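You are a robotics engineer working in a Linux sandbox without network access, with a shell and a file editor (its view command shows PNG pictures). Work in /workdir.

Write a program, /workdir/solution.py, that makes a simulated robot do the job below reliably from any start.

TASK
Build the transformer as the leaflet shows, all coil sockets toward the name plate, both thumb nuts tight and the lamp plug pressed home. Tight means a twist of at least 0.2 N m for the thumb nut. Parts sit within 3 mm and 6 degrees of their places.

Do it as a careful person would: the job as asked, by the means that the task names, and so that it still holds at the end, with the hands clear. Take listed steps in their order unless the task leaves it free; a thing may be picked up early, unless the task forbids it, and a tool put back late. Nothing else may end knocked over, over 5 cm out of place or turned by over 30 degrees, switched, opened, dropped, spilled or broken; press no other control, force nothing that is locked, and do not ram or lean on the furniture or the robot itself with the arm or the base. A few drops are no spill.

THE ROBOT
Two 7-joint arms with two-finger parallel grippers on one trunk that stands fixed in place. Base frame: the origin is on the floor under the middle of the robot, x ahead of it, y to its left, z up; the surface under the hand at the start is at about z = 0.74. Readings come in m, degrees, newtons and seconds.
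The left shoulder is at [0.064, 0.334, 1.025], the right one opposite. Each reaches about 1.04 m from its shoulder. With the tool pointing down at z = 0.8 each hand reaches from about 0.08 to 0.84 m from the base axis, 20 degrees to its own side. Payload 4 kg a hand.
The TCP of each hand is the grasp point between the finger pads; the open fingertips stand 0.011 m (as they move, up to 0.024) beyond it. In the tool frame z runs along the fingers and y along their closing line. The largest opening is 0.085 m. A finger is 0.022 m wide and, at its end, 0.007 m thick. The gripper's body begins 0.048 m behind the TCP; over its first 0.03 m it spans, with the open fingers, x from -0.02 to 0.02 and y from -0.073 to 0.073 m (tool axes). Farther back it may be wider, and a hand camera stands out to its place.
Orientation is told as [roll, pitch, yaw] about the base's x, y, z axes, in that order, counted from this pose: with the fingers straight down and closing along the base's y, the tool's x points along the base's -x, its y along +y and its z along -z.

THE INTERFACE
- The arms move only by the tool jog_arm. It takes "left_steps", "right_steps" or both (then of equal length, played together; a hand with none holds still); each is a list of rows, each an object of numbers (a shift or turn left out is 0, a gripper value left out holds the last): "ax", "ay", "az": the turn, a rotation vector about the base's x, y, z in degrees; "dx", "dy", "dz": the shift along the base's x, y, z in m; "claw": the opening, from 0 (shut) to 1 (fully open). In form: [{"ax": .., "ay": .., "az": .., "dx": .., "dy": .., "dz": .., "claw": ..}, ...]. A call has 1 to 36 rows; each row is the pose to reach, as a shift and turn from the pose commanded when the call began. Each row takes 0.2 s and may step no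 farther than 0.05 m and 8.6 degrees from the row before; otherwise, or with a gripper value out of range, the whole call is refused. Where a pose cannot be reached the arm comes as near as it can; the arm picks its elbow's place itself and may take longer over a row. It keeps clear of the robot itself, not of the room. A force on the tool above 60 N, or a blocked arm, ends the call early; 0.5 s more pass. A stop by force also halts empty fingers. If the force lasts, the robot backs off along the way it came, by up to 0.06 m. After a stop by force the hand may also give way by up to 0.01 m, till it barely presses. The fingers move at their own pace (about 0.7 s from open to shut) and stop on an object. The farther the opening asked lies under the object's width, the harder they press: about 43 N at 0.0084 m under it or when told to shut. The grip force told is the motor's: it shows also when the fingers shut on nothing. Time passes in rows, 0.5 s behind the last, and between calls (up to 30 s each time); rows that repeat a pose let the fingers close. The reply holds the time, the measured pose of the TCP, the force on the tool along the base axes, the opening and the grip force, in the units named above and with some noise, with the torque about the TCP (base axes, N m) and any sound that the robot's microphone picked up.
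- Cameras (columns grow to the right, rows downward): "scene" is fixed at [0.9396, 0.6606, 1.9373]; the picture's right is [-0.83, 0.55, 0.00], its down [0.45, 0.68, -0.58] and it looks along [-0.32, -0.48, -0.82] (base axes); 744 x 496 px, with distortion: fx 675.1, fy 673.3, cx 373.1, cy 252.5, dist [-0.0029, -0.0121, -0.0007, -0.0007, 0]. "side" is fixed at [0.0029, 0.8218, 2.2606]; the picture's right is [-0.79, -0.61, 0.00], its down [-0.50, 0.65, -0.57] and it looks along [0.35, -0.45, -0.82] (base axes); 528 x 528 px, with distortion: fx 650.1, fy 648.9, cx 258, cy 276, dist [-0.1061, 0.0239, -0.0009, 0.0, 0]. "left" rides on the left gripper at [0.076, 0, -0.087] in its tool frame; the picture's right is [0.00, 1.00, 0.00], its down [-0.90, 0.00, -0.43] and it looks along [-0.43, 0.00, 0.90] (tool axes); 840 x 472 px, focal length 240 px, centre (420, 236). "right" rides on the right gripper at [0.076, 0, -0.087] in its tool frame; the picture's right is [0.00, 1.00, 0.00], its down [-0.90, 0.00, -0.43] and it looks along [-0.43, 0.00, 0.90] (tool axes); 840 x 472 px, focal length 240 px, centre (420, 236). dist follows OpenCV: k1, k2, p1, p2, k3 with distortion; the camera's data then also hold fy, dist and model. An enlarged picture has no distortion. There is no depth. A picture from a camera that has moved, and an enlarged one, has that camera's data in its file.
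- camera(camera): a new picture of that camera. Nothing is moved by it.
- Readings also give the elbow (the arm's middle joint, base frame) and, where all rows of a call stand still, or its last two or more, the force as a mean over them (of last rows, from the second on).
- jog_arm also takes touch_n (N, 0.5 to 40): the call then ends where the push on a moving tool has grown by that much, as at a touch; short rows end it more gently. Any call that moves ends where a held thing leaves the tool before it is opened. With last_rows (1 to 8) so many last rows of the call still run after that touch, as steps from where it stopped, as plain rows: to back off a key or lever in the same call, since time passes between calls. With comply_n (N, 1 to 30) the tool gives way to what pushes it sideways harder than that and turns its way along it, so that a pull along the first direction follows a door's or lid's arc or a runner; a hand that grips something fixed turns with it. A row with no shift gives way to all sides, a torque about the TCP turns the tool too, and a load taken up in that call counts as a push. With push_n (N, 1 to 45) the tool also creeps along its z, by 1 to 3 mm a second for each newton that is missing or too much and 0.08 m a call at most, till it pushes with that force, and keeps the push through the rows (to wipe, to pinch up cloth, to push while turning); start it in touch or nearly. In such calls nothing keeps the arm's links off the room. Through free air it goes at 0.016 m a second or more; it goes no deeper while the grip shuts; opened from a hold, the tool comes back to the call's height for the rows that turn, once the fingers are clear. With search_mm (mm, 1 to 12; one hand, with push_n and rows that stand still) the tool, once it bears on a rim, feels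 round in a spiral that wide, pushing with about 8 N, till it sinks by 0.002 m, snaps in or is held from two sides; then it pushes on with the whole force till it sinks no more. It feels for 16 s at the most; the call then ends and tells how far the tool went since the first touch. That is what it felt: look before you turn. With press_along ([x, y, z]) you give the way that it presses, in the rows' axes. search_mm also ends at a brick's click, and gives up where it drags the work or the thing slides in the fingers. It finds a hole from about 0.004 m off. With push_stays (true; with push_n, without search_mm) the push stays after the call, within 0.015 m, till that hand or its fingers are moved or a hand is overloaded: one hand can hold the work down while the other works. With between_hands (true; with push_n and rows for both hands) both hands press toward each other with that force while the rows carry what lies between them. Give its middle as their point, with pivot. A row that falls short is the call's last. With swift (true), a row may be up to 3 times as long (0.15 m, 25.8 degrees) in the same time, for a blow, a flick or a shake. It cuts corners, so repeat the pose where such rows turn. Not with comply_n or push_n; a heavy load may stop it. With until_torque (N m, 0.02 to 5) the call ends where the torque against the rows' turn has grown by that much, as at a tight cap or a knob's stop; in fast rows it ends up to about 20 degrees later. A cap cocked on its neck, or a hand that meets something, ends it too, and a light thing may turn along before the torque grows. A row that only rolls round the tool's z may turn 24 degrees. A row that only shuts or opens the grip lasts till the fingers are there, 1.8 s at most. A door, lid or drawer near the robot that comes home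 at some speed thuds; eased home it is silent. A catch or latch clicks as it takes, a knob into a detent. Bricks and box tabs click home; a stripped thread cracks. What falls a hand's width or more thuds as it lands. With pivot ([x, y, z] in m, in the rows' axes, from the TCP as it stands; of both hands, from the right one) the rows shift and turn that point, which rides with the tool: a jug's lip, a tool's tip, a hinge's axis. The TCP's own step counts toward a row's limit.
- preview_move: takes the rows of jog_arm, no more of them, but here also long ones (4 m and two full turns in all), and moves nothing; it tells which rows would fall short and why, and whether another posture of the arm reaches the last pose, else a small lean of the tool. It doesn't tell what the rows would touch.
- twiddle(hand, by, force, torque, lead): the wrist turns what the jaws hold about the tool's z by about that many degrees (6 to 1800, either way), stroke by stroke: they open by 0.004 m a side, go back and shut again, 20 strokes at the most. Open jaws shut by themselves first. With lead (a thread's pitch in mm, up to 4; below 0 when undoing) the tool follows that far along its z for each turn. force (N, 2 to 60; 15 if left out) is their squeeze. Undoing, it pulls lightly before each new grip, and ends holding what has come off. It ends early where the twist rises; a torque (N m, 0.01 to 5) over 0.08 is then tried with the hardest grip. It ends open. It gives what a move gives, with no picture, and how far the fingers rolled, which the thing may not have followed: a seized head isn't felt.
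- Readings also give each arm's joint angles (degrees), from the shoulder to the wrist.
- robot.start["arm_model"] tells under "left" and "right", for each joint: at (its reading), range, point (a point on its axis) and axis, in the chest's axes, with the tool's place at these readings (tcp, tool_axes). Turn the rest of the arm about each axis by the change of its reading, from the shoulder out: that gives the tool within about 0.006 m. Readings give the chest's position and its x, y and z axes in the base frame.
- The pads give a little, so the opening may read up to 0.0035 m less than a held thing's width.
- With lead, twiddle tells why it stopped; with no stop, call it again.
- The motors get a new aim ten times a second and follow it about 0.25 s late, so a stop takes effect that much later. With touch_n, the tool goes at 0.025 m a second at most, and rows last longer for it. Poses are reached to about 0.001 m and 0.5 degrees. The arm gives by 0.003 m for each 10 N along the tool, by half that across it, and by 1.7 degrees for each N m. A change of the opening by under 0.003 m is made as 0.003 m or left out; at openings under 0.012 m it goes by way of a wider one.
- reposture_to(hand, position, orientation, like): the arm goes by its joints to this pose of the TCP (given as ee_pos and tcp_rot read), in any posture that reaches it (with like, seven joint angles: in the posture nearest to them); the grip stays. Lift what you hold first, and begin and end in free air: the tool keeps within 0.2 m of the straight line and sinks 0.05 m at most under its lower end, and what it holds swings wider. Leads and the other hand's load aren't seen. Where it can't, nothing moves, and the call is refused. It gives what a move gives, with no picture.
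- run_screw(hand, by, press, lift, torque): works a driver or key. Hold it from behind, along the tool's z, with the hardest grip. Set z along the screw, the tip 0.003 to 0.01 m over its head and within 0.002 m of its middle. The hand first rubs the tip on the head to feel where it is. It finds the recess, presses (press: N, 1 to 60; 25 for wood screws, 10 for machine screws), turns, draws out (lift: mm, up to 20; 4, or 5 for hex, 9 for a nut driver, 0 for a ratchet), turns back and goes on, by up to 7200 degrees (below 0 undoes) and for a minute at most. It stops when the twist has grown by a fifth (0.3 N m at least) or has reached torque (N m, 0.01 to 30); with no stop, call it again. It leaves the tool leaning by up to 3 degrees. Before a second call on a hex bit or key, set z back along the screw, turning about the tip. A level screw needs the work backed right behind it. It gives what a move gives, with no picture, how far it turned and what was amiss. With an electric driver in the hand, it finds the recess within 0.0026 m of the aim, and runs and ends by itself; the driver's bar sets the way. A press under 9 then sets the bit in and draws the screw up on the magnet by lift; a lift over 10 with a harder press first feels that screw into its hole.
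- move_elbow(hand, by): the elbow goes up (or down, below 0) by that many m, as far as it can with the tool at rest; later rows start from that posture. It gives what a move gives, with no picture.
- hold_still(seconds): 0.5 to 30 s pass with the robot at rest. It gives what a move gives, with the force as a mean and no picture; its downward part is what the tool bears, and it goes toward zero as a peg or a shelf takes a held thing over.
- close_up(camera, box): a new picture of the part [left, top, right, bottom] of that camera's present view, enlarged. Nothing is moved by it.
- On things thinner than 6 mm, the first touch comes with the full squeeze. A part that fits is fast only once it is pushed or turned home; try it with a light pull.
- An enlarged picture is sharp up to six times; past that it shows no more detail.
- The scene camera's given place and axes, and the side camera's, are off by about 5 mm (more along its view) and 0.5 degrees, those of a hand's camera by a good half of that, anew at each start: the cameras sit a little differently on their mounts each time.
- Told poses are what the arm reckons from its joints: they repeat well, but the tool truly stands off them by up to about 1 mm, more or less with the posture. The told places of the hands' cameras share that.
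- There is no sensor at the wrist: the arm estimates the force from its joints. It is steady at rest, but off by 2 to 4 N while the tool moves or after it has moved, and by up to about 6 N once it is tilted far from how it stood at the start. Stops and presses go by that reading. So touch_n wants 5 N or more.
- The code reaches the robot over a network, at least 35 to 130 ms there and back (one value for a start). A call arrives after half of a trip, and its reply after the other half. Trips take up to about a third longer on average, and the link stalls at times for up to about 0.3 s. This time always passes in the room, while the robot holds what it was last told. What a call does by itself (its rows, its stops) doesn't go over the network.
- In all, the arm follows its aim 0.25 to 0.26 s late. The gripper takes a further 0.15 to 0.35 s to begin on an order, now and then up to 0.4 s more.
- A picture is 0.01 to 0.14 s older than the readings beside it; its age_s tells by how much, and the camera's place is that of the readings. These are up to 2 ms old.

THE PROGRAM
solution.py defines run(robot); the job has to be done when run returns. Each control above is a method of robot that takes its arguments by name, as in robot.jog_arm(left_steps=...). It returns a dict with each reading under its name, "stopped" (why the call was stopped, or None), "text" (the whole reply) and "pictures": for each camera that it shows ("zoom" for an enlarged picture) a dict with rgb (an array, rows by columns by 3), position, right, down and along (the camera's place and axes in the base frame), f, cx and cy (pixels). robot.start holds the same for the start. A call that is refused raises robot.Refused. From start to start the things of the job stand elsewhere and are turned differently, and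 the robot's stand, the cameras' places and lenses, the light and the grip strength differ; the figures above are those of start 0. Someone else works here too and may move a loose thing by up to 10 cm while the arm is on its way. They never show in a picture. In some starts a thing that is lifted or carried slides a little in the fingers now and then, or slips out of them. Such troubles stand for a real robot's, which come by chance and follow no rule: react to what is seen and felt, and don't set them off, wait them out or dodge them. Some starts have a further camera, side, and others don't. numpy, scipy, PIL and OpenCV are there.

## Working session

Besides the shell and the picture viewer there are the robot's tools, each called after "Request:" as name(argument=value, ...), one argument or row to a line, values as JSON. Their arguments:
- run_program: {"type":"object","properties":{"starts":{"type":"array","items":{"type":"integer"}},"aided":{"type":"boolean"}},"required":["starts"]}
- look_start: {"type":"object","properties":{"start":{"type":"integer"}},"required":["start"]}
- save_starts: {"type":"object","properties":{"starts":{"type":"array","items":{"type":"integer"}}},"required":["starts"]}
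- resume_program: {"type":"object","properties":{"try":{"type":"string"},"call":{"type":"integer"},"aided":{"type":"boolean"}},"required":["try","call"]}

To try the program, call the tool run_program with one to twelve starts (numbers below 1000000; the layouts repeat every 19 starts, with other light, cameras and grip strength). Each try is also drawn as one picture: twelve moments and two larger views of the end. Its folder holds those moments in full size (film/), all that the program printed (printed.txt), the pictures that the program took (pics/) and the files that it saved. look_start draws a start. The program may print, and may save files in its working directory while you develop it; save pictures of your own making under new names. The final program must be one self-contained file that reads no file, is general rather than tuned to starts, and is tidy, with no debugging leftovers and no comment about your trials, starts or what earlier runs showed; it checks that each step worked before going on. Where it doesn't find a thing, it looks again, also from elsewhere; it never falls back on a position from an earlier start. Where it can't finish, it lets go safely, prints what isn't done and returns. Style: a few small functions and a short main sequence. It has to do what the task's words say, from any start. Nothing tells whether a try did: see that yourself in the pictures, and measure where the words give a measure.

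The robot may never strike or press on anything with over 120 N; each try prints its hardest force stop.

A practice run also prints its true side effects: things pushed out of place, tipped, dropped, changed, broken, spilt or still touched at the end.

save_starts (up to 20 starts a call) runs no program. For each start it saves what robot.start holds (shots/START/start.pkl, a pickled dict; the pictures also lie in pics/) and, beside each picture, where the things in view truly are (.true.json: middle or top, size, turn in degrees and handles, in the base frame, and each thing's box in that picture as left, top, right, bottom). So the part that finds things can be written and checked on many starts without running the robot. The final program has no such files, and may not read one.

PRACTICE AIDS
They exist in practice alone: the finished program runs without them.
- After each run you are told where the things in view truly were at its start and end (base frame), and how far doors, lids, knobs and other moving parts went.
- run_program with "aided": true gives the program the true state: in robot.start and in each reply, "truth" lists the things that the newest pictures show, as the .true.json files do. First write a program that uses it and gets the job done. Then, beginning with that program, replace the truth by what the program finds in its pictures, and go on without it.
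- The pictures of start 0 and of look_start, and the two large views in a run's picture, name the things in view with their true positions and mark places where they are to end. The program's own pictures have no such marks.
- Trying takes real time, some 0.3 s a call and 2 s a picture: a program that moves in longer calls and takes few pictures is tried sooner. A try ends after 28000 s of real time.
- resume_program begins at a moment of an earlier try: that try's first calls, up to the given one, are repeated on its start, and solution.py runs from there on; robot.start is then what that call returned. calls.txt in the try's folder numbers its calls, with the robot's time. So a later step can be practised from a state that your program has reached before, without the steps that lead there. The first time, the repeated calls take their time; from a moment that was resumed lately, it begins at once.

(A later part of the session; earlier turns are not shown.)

```bash
cd /workdir && ls -la . src dev runs && cat dev/build.sh
```

```text
.:
total 68
drwxr-xr-x  8 agent agent  4096 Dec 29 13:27 .
drwxr-xr-x 22 root  root   4096 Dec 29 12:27 ..
drwxr-xr-x  2 agent agent  4096 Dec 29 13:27 dev
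drwxr-xr-x  2 agent agent  4096 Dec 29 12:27 pics
drwxr-xr-x  8 agent agent  4096 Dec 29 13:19 runs
drwxr-xr-x 21 agent agent  4096 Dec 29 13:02 shots
-rw-r--r--  1 agent agent 28777 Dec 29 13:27 solution.py
drwxr-xr-x  2 agent agent  4096 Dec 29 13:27 src
drwxr-xr-x  3 agent agent  4096 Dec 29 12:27 start0

dev:
total 120
drwxr-xr-x 2 agent agent  4096 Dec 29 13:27 .
drwxr-xr-x 8 agent agent  4096 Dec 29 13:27 ..
-rw-r--r-- 1 agent agent  4164 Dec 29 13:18 arm.py
-rw-r--r-- 1 agent agent  4151 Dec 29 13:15 arm_ns.py
-rwxr-xr-x 1 agent agent   194 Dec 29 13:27 build.sh
-rw-r--r-- 1 agent agent  1016 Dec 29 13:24 chk.py
-rw-r--r-- 1 agent agent   491 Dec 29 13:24 chk2.py
-rw-r--r-- 1 agent agent  2260 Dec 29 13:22 col.py
-rw-r--r-- 1 agent agent   853 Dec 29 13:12 collect.py
-rw-r--r-- 1 agent agent  2799 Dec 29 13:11 fitbase.py
-rw-r--r-- 1 agent agent  1379 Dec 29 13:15 fitbase2.py
-rw-r--r-- 1 agent agent  1992 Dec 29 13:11 fitdev.py
-rw-r--r-- 1 agent agent   926 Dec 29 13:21 fitpad.py
-rw-r--r-- 1 agent agent  2837 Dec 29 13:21 fitparts.py
-rw-r--r-- 1 agent agent  4253 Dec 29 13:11 geo.py
-rw-r--r-- 1 agent agent  2372 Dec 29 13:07 lib0.py
-rw-r--r-- 1 agent agent   600 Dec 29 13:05 mont.py
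-rw-r--r-- 1 agent agent 28163 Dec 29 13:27 sol.py
-rw-r--r-- 1 agent agent   614 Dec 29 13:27 t_survey.py
-rw-r--r-- 1 agent agent   195 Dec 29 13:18 topng.py
-rw-r--r-- 1 agent agent  2799 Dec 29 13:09 tri.py

runs:
total 32
drwxr-xr-x 8 agent agent 4096 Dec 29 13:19 .
drwxr-xr-x 8 agent agent 4096 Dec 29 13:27 ..
drwxr-xr-x 4 agent agent 4096 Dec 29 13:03 002_start0
drwxr-xr-x 4 agent agent 4096 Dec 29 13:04 003_start0
drwxr-xr-x 4 agent agent 4096 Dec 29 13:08 004_start0
drwxr-xr-x 4 agent agent 4096 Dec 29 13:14 005_start0
drwxr-xr-x 4 agent agent 4096 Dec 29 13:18 006_start0
drwxr-xr-x 4 agent agent 4096 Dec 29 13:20 007_start0

src:
total 44
drwxr-xr-x 2 agent agent  4096 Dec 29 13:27 .
drwxr-xr-x 8 agent agent  4096 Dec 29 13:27 ..
-rw-r--r-- 1 agent agent  6360 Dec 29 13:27 1_geometry.py
-rw-r--r-- 1 agent agent  5504 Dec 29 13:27 2_kit.py
-rw-r--r-- 1 agent agent 10077 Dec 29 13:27 3_vision.py
-rw-r--r-- 1 agent agent  6222 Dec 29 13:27 4_arm.py
#!/bin/bash
cd /workdir; cat src/*.py > solution.py; cp solution.py dev/sol.py
for f in "$@"; do cat dev/$f.py >> solution.py; done
python3 -c "import ast;ast.parse(open('solution.py').read())"
```

```bash
cd /workdir && cat src/1_geometry.py src/2_kit.py
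```

```text
"""Builds the demountable transformer: core, three coils, yoke, clamp bar, two thumb nuts, lamp plug.

Things are found by colour in wide pictures of the hand cameras and measured by fitting their edges in
enlarged ones. Poses are 4x4 matrices in m, angles are in degrees, shapes are given in mm.
"""
from collections import namedtuple
from functools import lru_cache

import cv2
import numpy as np
from scipy.ndimage import maximum_filter1d, uniform_filter1d
from scipy.spatial.transform import Rotation

MM = 0.001
X, Y, Z = np.eye(3)


class Setback(Exception):
    """A step did not work out; it may be tried again."""


# ---------------------------------------------------------------- geometry

def frame(at=(0, 0, 0), turn=(0, 0, 0)):
    """A pose from a place and a rotation vector."""
    pose = np.eye(4)
    pose[:3, :3] = cv2.Rodrigues(np.radians(np.asarray(turn, float)))[0]
    pose[:3, 3] = at
    return pose


def inv(pose):
    return np.linalg.inv(pose)


def carry(pose, points):
    return np.asarray(points) @ pose[:3, :3].T + pose[:3, 3]


def raised(pose, by):
    return frame(by * Z) @ pose


def nudged(pose, by):
    """The pose shifted (mm) and turned about its own origin, both along the outer axes."""
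    return frame(pose[:3, 3] + by[:3] * MM, by[3:6]) @ frame(-pose[:3, 3]) @ pose


def turn_of(pose):
    return Rotation.from_matrix(pose[:3, :3]).as_rotvec(degrees=True)


def apart(a, b):
    """Distance and angle between two poses."""
    return np.linalg.norm(a[:3, 3] - b[:3, 3]), np.linalg.norm(turn_of(inv(a) @ b))


def unit(v):
    return v / np.maximum(np.linalg.norm(v, axis=-1, keepdims=True), 1e-12)


def wrap(angle):
    return (angle + 180) % 360 - 180


def heading(v):
    return np.degrees(np.arctan2(v[1], v[0]))


def box(x0, x1, y0, y1, z0, z1):
    """An upright prism: its outline counter-clockwise, its foot and its top."""
    (x0, x1), (y0, y1) = sorted((x0, x1)), sorted((y0, y1))
    return np.array([(x0, y0), (x1, y0), (x1, y1), (x0, y1)]) * MM, z0 * MM, z1 * MM


def rod(x, y, radius, z0, z1):
    angles = np.linspace(0, 2 * np.pi, 20, endpoint=False)
    return np.c_[x + radius * np.cos(angles), y + radius * np.sin(angles)] * MM, z0 * MM, z1 * MM


def prism_planes(outline, z0, z1):
    out = unit(np.roll(outline, -1, 0) - outline) @ [[0, -1], [1, 0]]
    return np.vstack([np.c_[out, np.zeros(len(out)), -(out * outline).sum(1)], [0, 0, -1, z0], [0, 0, 1, -z1]])


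def prism_edges(outline, z0, z1, pitch):
    """Points along the edges of a prism, their directions, and the normals of their two faces."""
    normals, rows = prism_planes(outline, z0, z1)[:-2, :3], []
    for i, (corner, after) in enumerate(zip(outline, np.roll(outline, -1, 0))):
        lines = [((*corner, z1), (*after, z1), Z)]
        if z1 > z0:
            lines += [((*corner, z0), (*after, z0), -Z), ((*corner, z0), (*corner, z1), normals[i - 1])]
        for a, b, other in lines:
            way = np.subtract(b, a)
            count = max(1, round(np.linalg.norm(way) / pitch))
            rows += [(a + way * (k + 0.5) / count, unit(way), normals[i], other) for k in range(count)]
    return np.array(rows).transpose(1, 0, 2)


class Shape:
    """Upright prisms: solids with crisp edges, flat marks on them, and bulk whose edges are too vague to fit.

    grain is the width (mm) of a pattern on its faces that must not be taken for edges.
    """

    def __init__(self, solids, marks=(), bulk=(), grain=0.4, pitch=1.5 * MM):
        prisms, self.grain = [*solids, *bulk], grain
        planes = [prism_planes(*prism) for prism in prisms]
        self.planes, self.firsts = np.vstack(planes), np.cumsum([0] + [len(p) for p in planes[:-1]])
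        self.hulls = [np.array([(*c, z) for c in outline for z in (z0, z1)]) for outline, z0, z1 in prisms]
        self.skin = np.vstack(self.hulls + [prism_edges(*prism, 5 * MM)[0] for prism in prisms if len(prism[0]) < 9]
                              + [np.linspace(h[0::2].mean(0), h[1::2].mean(0), 20) for h in self.hulls])
        self.low, self.high = self.skin.min(0), self.skin.max(0)
        self.middle, self.radius = (self.low + self.high) / 2, np.linalg.norm(self.high - self.low) / 2
        edges = [self.exposed(prism_edges(*prism, pitch)) for prism in solids]
        edges += [prism_edges(*mark, pitch) for mark in marks]
        self.points, self.tangents, self.side_a, self.side_b = np.hstack([np.zeros((4, 0, 3))] + edges)

    def exposed(self, edges):
        """Drops the edge points that lie flush with another prism or inside it."""
        points, _, a, b = edges
        filled = sum(self.distance(points + 0.2 * MM * side) < 0 for side in (a - b, b - a, a + b))
        return edges[:, (filled % 2 == 0) | ((a * b).sum(1) > 0.5) & (filled < 3)]

    def distance(self, points):
        heights = points @ self.planes[:, :3].T + self.planes[:, 3]
        return np.maximum.reduceat(heights, self.firsts, axis=1).min(1)

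    def hides(self, points, eye):
        """Which points have this shape between them and the eye."""
        heights = points @ self.planes[:, :3].T + self.planes[:, 3] + 0.05 * MM
        slopes = (eye - points) @ self.planes[:, :3].T + 1e-12
        enter = np.maximum.reduceat(np.where(slopes < 0, -heights / slopes, 0), self.firsts, axis=1)
        leave = np.minimum.reduceat(np.where(slopes > 0, -heights / slopes, 1), self.firsts, axis=1)
        return (np.maximum(enter, 0) < leave).any(1)

    def seen_from(self, eye):
        """The edge points in view; of a round wall only its outline counts."""
        rays = eye - self.points
        round_wall = (self.side_a * self.side_b).sum(1) > 0.5
        seen = ~round_wall | ((rays * self.side_a).sum(1) * (rays * self.side_b).sum(1) < 0)
        seen[seen] = ~self.hides(self.points[seen], eye)
        return seen


def clearance(shape, pose, things, enough=0.03):
    """How near a shape comes to any of the things (shape, pose), counted up to enough."""
    least = enough
    for other, place in things:
        for a, b, between in ((shape, other, inv(place) @ pose), (other, shape, inv(pose) @ place)):
            points = carry(between, a.skin)
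            points = points[((points > b.low - least) & (points < b.high + least)).all(1)]
            if len(points):
                least = min(least, b.distance(points).min())
    return least


# ---------------------------------------------------------------- the kit
# The base's origin is on the table between its studs, with the name plate toward -x. A part's axes
# are the base's when it is built in.

Kind = namedtuple("Kind", "shape colour rests twins pinches", defaults=((), ()))
Step = namedtuple("Step", "kind seat slide host")
BOTH = (-1, 1)
LEVEL, HALF_TURN = frame(), frame(turn=180 * Z)


def pinch(x, y, z, axis, width):
    """Where the jaws can take a part: the middle between them, their closing line and their opening."""
    return np.array([x, y, z]) * MM, axis, width * MM


def coil(colour, height, front, marks=()):
    shape = Shape([box(-24, 24, -24, 24, z, z + 2.3) for z in (0, height - 2.3)] + [box(-front, -24, -24, 24, 0, height)],
                  [box(-10.75, 10.75, -10.75, 10.75, height, height), *marks], [box(-24, 21, -21, 21, 2.3, height - 2.3)])
    pinches = [pinch(12 - front / 2, 0, height / 2, X, 24 + front), pinch(-38 if marks else 0, 0, height / 2, Y, 48)]
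    return Kind(shape, colour, [LEVEL], [LEVEL], pinches)


def base_shape():
    solids, marks = [box(-61, 47, -99, 99, 0, 12)], [box(-60, -45.7, -60, 60, 12.2, 12.2)]
    for s in BOTH:
        solids += [box(t * 12.2, t * 22.8, s * 20.1, s * 55.7, 12, 32) for t in BOTH]
        solids += [box(-10.4, 10.4, s * 45.4, s * 55.7, 12, 32), rod(0, s * 82, 5.4, 12, 104), rod(0, s * 82, 2.85, 104, 125)]
        marks += [rod(0, s * 112, 4.5, 7.7, 7.7)]
    return Shape(solids, marks, [box(-12, 12, -123, 123, 0, 4)], pitch=2 * MM)


BASE = Kind(base_shape(), "grey", [LEVEL])
HOLDER = Kind(Shape([box(-20, 20, -30, 30, 0, 20)]), "tan", [LEVEL], [LEVEL, HALF_TURN])
LEAFLET = Shape([], bulk=[box(0.6 * z, 165, -152, 152, z, z + 15) for z in range(0, 270, 15)])
CORE = Kind(Shape([box(-10, 10, -45, 45, 0, 20)] + [box(-10, 10, s * 25, s * 45, 20, 72) for s in BOTH], grain=1.3),
            "dark", [LEVEL], [LEVEL, HALF_TURN], [pinch(0, 0, 10, X, 20)])
RED, GREEN = coil("red", 48, 31), coil("green", 24, 31)
YELLOW = coil("yellow", 24, 52, [rod(-40, s * 9.5, 4.3, 24.3, 24.3) for s in BOTH])
YOKE = Kind(Shape([box(-10, 10, -45, 45, 0, 20)], grain=1.3), "dark", [LEVEL], [LEVEL, HALF_TURN], [pinch(0, 0, 10, X, 20)])
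BAR = Kind(Shape([box(-11, 11, -95, 95, 0, 10)], [rod(0, s * 82, 3.85, 10, 10) for s in BOTH]),
           "light", [LEVEL], [LEVEL, HALF_TURN], [pinch(0, 0, 5, X, 22)])
NUT = Kind(Shape([rod(0, 0, 12.4, 4.2, 14)], [rod(0, 0, 3.4, 14, 14)], [rod(0, 0, 8, 0, 4.2)]), "dark", [LEVEL],
           [frame(turn=angle * Z) for angle in range(0, 360, 20)],
           [pinch(0, 0, 9, frame(turn=angle * Z)[:3, 0], 26) for angle in range(0, 180, 20)])
PLUG = Kind(Shape([box(-8.7, 8.7, -18.9, 18.9, 0, 20)] + [rod(0, s * 9.5, 1.9, -14.5, 0) for s in BOTH],
                  bulk=[rod(0, 0, 5.5, 20, 35)]),
            "light", [frame(turn=-90 * Y)], [LEVEL, HALF_TURN], [pinch(0, 0, 10, Y, 38)])

# In the leaflet's order: each part's seat (mm from the base's origin), how far it slides home, and what guides it.
STEPS = {
    "core": Step(CORE, (0, 0, 12), 20, "base"),
    "red coil": Step(RED, (0, 35, 32), 52, "core"),
    "green coil": Step(GREEN, (0, -35, 32), 52, "core"),
    "yellow coil": Step(YELLOW, (0, -35, 56), 28, "core"),
    "yoke": Step(YOKE, (0, 0, 84), 0, "base"),
    "clamp bar": Step(BAR, (0, 0, 104), 22, "base"),
    "left nut": Step(NUT, (0, 82, 114), 12, "base"),
    "right nut": Step(NUT, (0, -82, 114), 12, "base"),
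    "lamp plug": Step(PLUG, (-40, -35, 80), 15, "yellow coil"),
}


def seat_of(name):
    return frame(np.array(STEPS[name].seat) * MM)


def lying(shape, rest, at, yaw):
    """The pose of a shape that rests on the table with its middle over a point of it."""
    centred = frame(turn=yaw * Z) @ rest @ frame(-shape.middle)
    return frame(at - carry(centred, shape.skin)[:, 2].min() * Z) @ centred


# ---------------------------------------------------------------- the hand, in its tool frame

OPEN = 0.085
DOWN = frame(turn=180 * Y)
CAMERA = frame((0.07635, 0, -0.08675), -25.55 * Y) @ frame(turn=90 * Z)
PAD_AXES = frame(turn=90 * X)
PAD_OUTLINE = np.array([(-11, -26.3), (11, -26.3), (11, 7), (9.8, 9.8), (7, 11), (-7, 11), (-9.8, 9.8), (-11, 7)]) * MM
PADS = Shape([(PAD_OUTLINE, 42.65 * MM, 49.25 * MM), (PAD_OUTLINE, -49.25 * MM, -42.65 * MM)], pitch=MM)


def tool(at, yaw=0.0, pitch=0.0):
    """A pose of the hand: fingers down, pitched about their closing line, then turned about the upright."""
    return frame(at, yaw * Z) @ frame(turn=pitch * Y) @ DOWN


def fingertip(gap):
    """How far the fingertips stand beyond the TCP; they swing forward as they close."""
    return np.sqrt(0.0575**2 - (gap / 2 - 0.0055)**2) - 0.033


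@lru_cache(None)
def hand_shape(gap_mm):
    tip, half = fingertip(gap_mm * MM) / MM, gap_mm / 2
    bulk = [box(-20, 20, -73, 73, -100, -48), box(-41, 41, -41, 41, -300, -100), box(-61, -30, -18, 18, -136, -88),
            box(40, 108, -16, 16, -135, -88), box(40, 92, -46, 46, -190, -140)]
    for s in BOTH:
        bulk += [box(-7, 7, s * half, s * (half + 7), tip - 4, tip), box(-11, 11, s * half, s * (half + 7), tip - 40, tip - 3),
                 box(-8, 8, s * (half + 6), s * (half + 15), tip - 42, tip - 6),
                 box(-17, 17, s * half, s * (half + 32), tip - 55, tip - 38),
                 box(-20, 20, s * min(half, 12), s * max(half + 32, 56), -50, tip - 53)]
    return Shape([], bulk=bulk)


def hand(gap):
    return hand_shape(round(min(gap, OPEN) / MM))
```

```bash
cd /workdir && cat src/3_vision.py
```

```text
# ---------------------------------------------------------------- measuring by edges

Sight = namedtuple("Sight", "view shape place covers")
TICK = 0.1


def camera_pose(picture):
    pose = frame(picture["position"])
    pose[:3, :3] = Rotation.from_matrix(np.c_[picture["right"], picture["down"], picture["along"]]).as_matrix()
    return pose


class View:
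    """A picture of a hand's camera, with the true pose of that camera and of the hand."""

    def __init__(self, picture, mount, gap):
        self.rgb, self.f = np.asarray(picture["rgb"], np.float32), picture["f"]
        self.centre = np.array([picture["cx"], picture["cy"]]) - 0.5
        self.hand = camera_pose(picture) @ inv(CAMERA)
        self.pose = self.hand @ mount
        self.fingers = (hand(gap), self.hand)
        shade = cv2.GaussianBlur(np.log(self.rgb + 25), (0, 0), 0.8)
        self.tone = 2 * shade - shade.mean(2, keepdims=True)

    def pixels(self, points):
        local = carry(inv(self.pose), points)
        return self.f * local[..., :2] / np.maximum(local[..., 2:], 0.01) + self.centre

    def on_level(self, pixels, z):
        """Where the rays through these pixels meet a level plane."""
        rays = np.concatenate([(pixels - self.centre) / self.f, np.ones_like(pixels[..., :1])], -1) @ self.pose[:3, :3].T
        return self.pose[:3, 3] + rays * (z - self.pose[2, 3]) / np.minimum(rays[..., 2:], -1e-3)


def trace(sight, x, reach):
    """For each edge point in view: how it moves across its edge with x (mm), and the picture's edges around it."""
    view, shape, place, covers = sight
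    pose, eye = place(x), view.pose[:3, 3]
    seen = np.flatnonzero(shape.seen_from(carry(inv(pose), eye)))
    for cover, at in covers:
        seen = seen[~cover.hides(carry(inv(at) @ pose, shape.points[seen]), carry(inv(at), eye))]
    spots = view.pixels(carry(pose, shape.points[seen]))
    inside = ((spots > 4) & (spots < np.array(view.rgb.shape[1::-1]) - 5)).all(1)
    points, tangents, spots = shape.points[seen[inside]], shape.tangents[seen[inside]], spots[inside]
    ticks = np.arange(-reach, reach + TICK / 2, TICK)
    if not len(points):
        return np.zeros((0, len(x))), np.zeros((0, len(ticks)))
    along = unit(view.pixels(carry(pose, points + 0.1 * MM * tangents)) - spots)
    across, scale = along @ [[0, -1], [1, 0]], view.f * MM / carry(inv(view.pose) @ pose, points)[:, 2:]
    slopes = np.array([((view.pixels(carry(place(x + 0.01 * e), points)) - spots) * across / scale).sum(1) / 0.01
                       for e in np.eye(len(x))]).T
    width = round(max(shape.grain, 1.5 / np.median(scale)) / TICK)
    offsets = (np.arange(len(ticks) + 2 * width - 1) - width + 0.5) * TICK - reach
    lines = spots[:, None] + (across * scale)[:, None] * offsets[:, None]
    profiles = sum(cv2.remap(view.tone, (lines + aside * (along * scale)[:, None]).astype(np.float32), None,
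                             cv2.INTER_LINEAR, borderMode=cv2.BORDER_REPLICATE) for aside in (-0.5, 0, 0.5)) / 3
    sums = np.pad(np.cumsum(profiles, 1), ((0, 0), (1, 0), (0, 0)))
    steps = np.linalg.norm(sums[:, 2 * width:] - 2 * sums[:, width:-width] + sums[:, :-2 * width], axis=2) / width
    peaks = steps == maximum_filter1d(steps, 2 * (width // 2) + 1, axis=1)
    peaks[:, [0, -1]] = False
    return slopes, peaks * steps**2 / (steps**2 + 0.15**2)


def gather(sights, x, reach):
    slopes, ridges = zip(*(trace(sight, x, reach) for sight in sights))
    return np.vstack(slopes), np.vstack(ridges)


def search(sights, x, spread):
    """The x near the given one that puts most edge points on edges of the pictures."""
    reach = 12
    slopes, ridges = gather(sights, x, reach)
    if len(slopes) < 20:
        return x
    keep = slice(None, None, 1 + len(slopes) // 350)
    slopes, ridges, random = slopes[keep], ridges[keep], np.random.default_rng(0)
    blur = int(np.clip(np.median(np.linalg.norm(slopes * spread, axis=1)) / 8, 0.2, 0.6) / TICK) * 2 + 1
    ridges = np.pad(uniform_filter1d(maximum_filter1d(ridges, blur, axis=1), blur, axis=1), ((0, 0), (1, 1)))
    tries = random.normal(size=(4000, len(x))) * spread
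    for scatter in (0.25, 0.1, 0.04, 0):
        ticks = np.clip(np.rint((tries @ slopes.T + reach) / TICK).astype(int) + 1, 0, ridges.shape[1] - 1)
        scores = ridges[np.arange(len(slopes)), ticks].mean(1) - 0.003 * ((tries / spread)**2).sum(1)
        best = tries[np.argsort(-scores)[:40]]
        tries = np.vstack([best, np.repeat(best, 25, 0) + random.normal(size=(1000, len(x))) * spread * scatter])
    return x + best[0]


def settle(sights, x, spread, slacks=(0.6, 0.4, 0.25, 0.2)):
    """Pulls the edge points onto the nearest edges; gives x and the share of the points that lie on one."""
    for slack in slacks:
        reach = round(3 * slack, 1)
        slopes, ridges = gather(sights, x, reach)
        if len(slopes) < 20:
            return x, 0.0
        ticks = np.arange(ridges.shape[1]) * TICK - reach
        pulls = ridges * np.exp(-0.5 * (ticks / slack)**2)
        weights = pulls.max(1) * 30 * len(sights) / len(slopes) / 0.1**2
        x = x + np.linalg.solve(slopes.T * weights @ slopes + np.diag(1 / spread**2),
                                slopes.T @ (weights * ticks[pulls.argmax(1)]) - x / spread**2)
    return x, ridges[:, abs(ticks) < 0.35].max(1).mean()


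def fit(sights, spread):
    """Finds the x that lays the shapes' edges on the pictures', starting from 0 with this spread."""
    spread = np.asarray(spread, float)
    x = search(sights, np.zeros(len(spread)), spread)
    return settle(sights, search(sights, x, np.minimum(spread, spread / 4 + 0.2)), spread)


def fit_pose(view, shape, pose, spread, covers=()):
    """Fits one shape, free to shift (mm) along the base's axes and to turn about them by about this spread."""
    def place(x):
        return nudged(pose @ frame(shape.middle), x) @ frame(-shape.middle)

    x, quality = fit([Sight(view, shape, place, [view.fingers, *covers])], spread)
    return place(x), quality


# ---------------------------------------------------------------- finding by colour

def silhouette(view, things, corner=(0, 0), size=None):
    mask = np.zeros(view.rgb.shape[:2] if size is None else size, np.uint8)
    for shape, pose in things:
        for hull in shape.hulls:
            points = carry(pose, hull)
            if carry(inv(view.pose), points)[:, 2].min() > 0.01:
                outline = cv2.convexHull(np.rint((view.pixels(points) - corner) * 16).astype(np.int32))
                cv2.fillConvexPoly(mask, outline, 1, shift=4)
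    return mask


def grown(mask, pixels):
    return cv2.dilate(mask.astype(np.uint8), np.ones((2 * pixels + 1,) * 2, np.uint8)) > 0


def table_points(view, z):
    return view.on_level(np.dstack(np.indices(view.rgb.shape[:2], dtype=float)[::-1]), z)


def colour_masks(view, area):
    """Sorts the pixels of an area by colour; midway between the blue mat and the wood counts as neutral."""
    shade = np.log(cv2.GaussianBlur(view.rgb, (0, 0), 0.7) + 3)
    table = shade[area & (abs(shade @ [-0.5, 1, -0.5]) < 0.15)]
    warmth = table @ [1, 0, -1]
    cold, warm = np.percentile(warmth, [5, 85])
    shade -= (np.median(table[warmth < cold + 0.15], 0) + np.median(table[abs(warmth - warm) < 0.15], 0)) / 2
    warmth, green, light = shade @ [1, 0, -1], shade @ [-0.5, 1, -0.5], shade.mean(2)
    neutral, copper = (warmth > -0.25) & (warmth < 0.22) & (abs(green) < 0.15), (warmth > 0.95) & (green < 0.15)
    masks = {"red": (warmth > 0.4) & (green < -0.2), "green": (warmth < 0.3) & (green > 0.2),
             "yellow": (warmth > 0.6) & (green > 0.2), "light": neutral & (light > 0.12),
             "tan": (warmth > 0.58) & (warmth < 1.1) & (abs(green - 0.06) < 0.1) & (light > -0.6),
             "grey": (warmth > -0.3) & (warmth < 0.22) & (abs(green) < 0.15),
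             "dark": neutral & (light < 0.05) | (light < -0.55) & (abs(warmth - 0.25) < 0.5) & (abs(green) < 0.15)}
    for colour in ("red", "green", "yellow"):
        masks[colour] |= copper & grown(masks[colour], 12)
    return {colour: cv2.morphologyEx((mask & area).astype(np.uint8), cv2.MORPH_OPEN, np.ones((3, 3)))
            for colour, mask in masks.items()}


def match_outline(view, mask, blob, shape, pose):
    """Slides a shape's silhouette over a blob; gives how well it is filled and ringed by other colours, and where."""
    middle = carry(pose, shape.middle)
    spots = view.pixels(carry(pose, np.vstack(shape.hulls)))
    corner = np.floor(spots.min(0)) - 5
    size = (np.ceil(spots.max(0)) + 6 - corner).astype(int)
    inner = silhouette(view, [(shape, pose)], corner, size[::-1]) > 0
    inner &= ~grown(~inner, 1) | (np.indices(inner.shape).sum(0) % 2 == 0)
    ring = grown(inner, 4) & ~grown(inner, 1)
    low = blob[:2] - size // 2
    window = cv2.getRectSubPix(mask, tuple((blob[2:4] + size).tolist()), tuple((low + (blob[2:4] + size - 1) / 2).tolist()))
    _, score, _, best = cv2.minMaxLoc(cv2.matchTemplate(window, np.float32(inner / inner.sum() - ring / ring.sum()), cv2.TM_CCORR))
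    return score, frame(view.on_level(view.pixels(middle) + low + best - corner, middle[2]) - middle) @ pose


def spot(view, mask, kind, table):
    """The poses (score, pose) at which a thing of this kind would explain a blob of its colour."""
    shape, found = kind.shape, []
    _, _, blobs, centres = cv2.connectedComponentsWithStats(mask)
    mask = np.pad(mask[1:-1, 1:-1], 1).astype(np.float32)
    yaws = np.arange(0, 360 / max(1, len(kind.twins)), 7.5 if len(kind.twins) < 3 else 90)
    for blob, centre in zip(blobs[1:], centres[1:]):
        for rest in kind.rests:
            at = view.on_level(centre, lying(shape, rest, table * Z, 0)[2] @ [*shape.middle, 1]) * [1, 1, 0] + table * Z
            if 0.3 < blob[4] / max(1, silhouette(view, [(shape, lying(shape, rest, at, 0))]).sum()) < 8:
                found.append(max((match_outline(view, mask, blob, shape, lying(shape, rest, at, yaw)) for yaw in yaws),
                                 key=lambda match: match[0]))
    return found
```

```bash
cd /workdir && cat src/4_arm.py dev/t_survey.py
```

```text
# ---------------------------------------------------------------- the arms

UPPER_ARM, FOREARM, WRIST = 0.421, 0.314, 0.3095
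SPAN = UPPER_ARM + FOREARM - 0.006


class Arm:
    def __init__(self, robot, name, side):
        self.robot, self.name, self.side, self.state = robot, name, side, robot.start
        self.shoulder = np.add(robot.start["chest position"], robot.start["arm_model"][name]["point"][1])
        self.bias = (camera_pose(robot.start["pictures"][name]) @ inv(CAMERA))[:3, 3] - self.read("ee_pos")
        self.mount = CAMERA
        self.base = None  # the transformer's base as this arm reckons it
        self.home = tool((0.3, 0.5 * side, 1.05), 180)

    def read(self, key):
        return np.array(self.state[f"{self.name}_{key}"], float)

    @property
    def pose(self):
        turn = Rotation.from_euler("xyz", self.read("tcp_rot"), degrees=True).as_rotvec(degrees=True)
        return frame(self.read("ee_pos") + self.bias, turn) @ DOWN

    @property
    def gap(self):
        return float(self.read("finger_gap"))

    def to_wrist(self, pose):
        return carry(pose, -WRIST * Z) - self.shoulder

    def posture(self, pose):
        """The joint angles for a pose, with the elbow up."""
        line = self.to_wrist(pose)
        span = np.clip(np.linalg.norm(line), 0.2, SPAN)
        elbow = np.arccos((span**2 - UPPER_ARM**2 - FOREARM**2) / (2 * UPPER_ARM * FOREARM))
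        lift, elbow = np.degrees([np.arccos(unit(line)[2]) - np.arcsin(FOREARM * np.sin(elbow) / span), elbow])
        wrist = inv(frame(turn=heading(line) * Z) @ frame(turn=(lift + elbow) * Y)) @ pose
        roll, bend, spin = heading(wrist[:2, 2]), np.degrees(np.arccos(wrist[2, 2])), -heading(wrist[2, :2])
        return np.array([-self.side * heading(line), lift, 0, elbow, self.side * roll, bend, self.side * spin])

    def reaches(self, pose):
        roll, bend, spin = abs(self.posture(pose)[4:])
        return 0.28 < np.linalg.norm(self.to_wrist(pose)) < SPAN and roll < 110 and 15 < bend < 112 and spin < 168

    def drawn_in(self, pose):
        """The pose, moved level toward the shoulder as far as needed to be within reach."""
        line = self.to_wrist(pose)
        excess = np.linalg.norm(line[:2]) - np.sqrt(SPAN**2 - line[2]**2)
        return frame(-max(excess, 0) * unit(line * [1, 1, 0])) @ pose

    def line(self, start, goal, step=0.04):
        """Poses on the straight way to the goal, turning the way round that the wrist can take."""
        ends = []
        for pose in (start, goal):
            yaw, outward = heading(pose[:, 1]) - 90, heading(self.to_wrist(pose))
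            lean = turn_of(inv(tool(pose[:3, 3], yaw)) @ pose)
            ends.append(np.r_[pose[:3, 3], outward + wrap(yaw + 180 - outward) - 180, lean])
        change = ends[1] - ends[0]
        if abs(wrap(change[3])) < 20:
            change[3] = wrap(change[3])
        count = int(max(np.linalg.norm(change[:3]) / step, np.linalg.norm(change[3:]) / 7.5)) + 1
        between = ends[0] + np.outer(np.arange(1, count + 1) / count, change)
        return [tool(p[:3], p[3]) @ frame(turn=p[4:]) for p in between]

    def arch(self, start, goal, height):
        """Poses up to a height, across and down to the goal."""
        corners = [start] + [raised(pose, max(0, height - pose[2, 3])) for pose in (start, goal)] + [goal]
        return [self.drawn_in(pose) for a, b in zip(corners, corners[1:]) for pose in self.line(a, b, 0.03)]

    def call(self, control, **arguments):
        self.state = getattr(self.robot, control)(**arguments)
        return self.state["stopped"]

    def play(self, poses, gap=None, **options):
        """Plays poses as rows; tells why the robot stopped, if it did."""
        for first in range(0, len(poses), 22):
            start, rows = poses[first - 1] if first else self.pose, []
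            for pose in poses[first:first + 22]:
                move = np.r_[pose[:3, 3] - start[:3, 3], turn_of(pose @ inv(start))]
                rows.append(dict(zip(("dx", "dy", "dz", "ax", "ay", "az"), move.tolist())))
                if gap is not None:
                    rows[-1]["claw"] = float(np.clip(gap / OPEN, 0, 1))
            if self.call("jog_arm", **{self.name + "_steps": rows}, **options):
                break
        return self.state["stopped"]

    def follow(self, poses, gap=None):
        """Goes through free air and makes sure that it got there."""
        stopped = self.play(poses + poses[-1:] * 3, gap)
        distance, angle = apart(self.pose, poses[-1])
        if stopped or distance > 0.006 or angle > 2.5:
            raise Setback(f"the {self.name} hand didn't get through: {stopped or 'it fell short'}")

    def go(self, goal, step=0.03):
        self.follow(self.line(self.pose, goal, step))

    def set_gap(self, gap):
        self.play([self.pose] * 4, gap)

    def straighten(self):
        """Takes the elbow-up posture again where the arm has drifted from it."""
        pose = self.pose
        if abs(self.read("joint angles") - self.posture(pose)).max() > 45:
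            angles = Rotation.from_matrix((pose @ DOWN)[:3, :3]).as_euler("xyz", degrees=True)
            self.call("reposture_to", hand=self.name, position=self.read("ee_pos").tolist(),
                      orientation=angles.tolist(), like=self.posture(pose).tolist())

    def look(self, points=None):
        """A picture of this hand's camera, enlarged on these points if there are any."""
        if points is None:
            return View(self.robot.camera(camera=self.name)["pictures"][self.name], self.mount, self.gap)
        wide, local = self.robot.start["pictures"][self.name], carry(inv(self.pose @ self.mount), points)
        size = np.array(wide["rgb"].shape[1::-1])
        spots = np.clip(wide["f"] * local[:, :2] / np.maximum(local[:, 2:], 0.01) + [wide["cx"], wide["cy"]], 0, size)
        half = size / 2 * np.clip(((np.ptp(spots, axis=0) + 30) / size).max(), 1 / 6, 0.8)
        middle = np.clip((spots.min(0) + spots.max(0)) / 2, half, size - half)
        reply = self.robot.close_up(camera=self.name, box=[int(edge) for edge in (*middle - half, *middle + half)])
        return View(reply["pictures"]["zoom"], self.mount, self.gap)
import pickle
def run(robot):
    L,R=Arm(robot,'left',1),Arm(robot,'right',-1)
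    out=[]
    def trav(a,T):
        a.follow(a.arch(a.pose,T,1.0)); a.straighten()
    trav(L,L.home)
    for a in (R,L):
        for T in (tool((0.46,0.17*a.side,1.05),180),tool((0.66,0.17*a.side,1.03),180,15)):
            trav(a,T); p=robot.camera(camera=a.name)['pictures'][a.name]; out.append(('survey',a.name,p))
        for box_ in ([290,230,550,376],):
            p=robot.close_up(camera=a.name,box=box_)['pictures']['zoom']; out.append(('pads',a.name,p))
        trav(a,a.home)
    pickle.dump(out,open('views.pkl','wb'))
```

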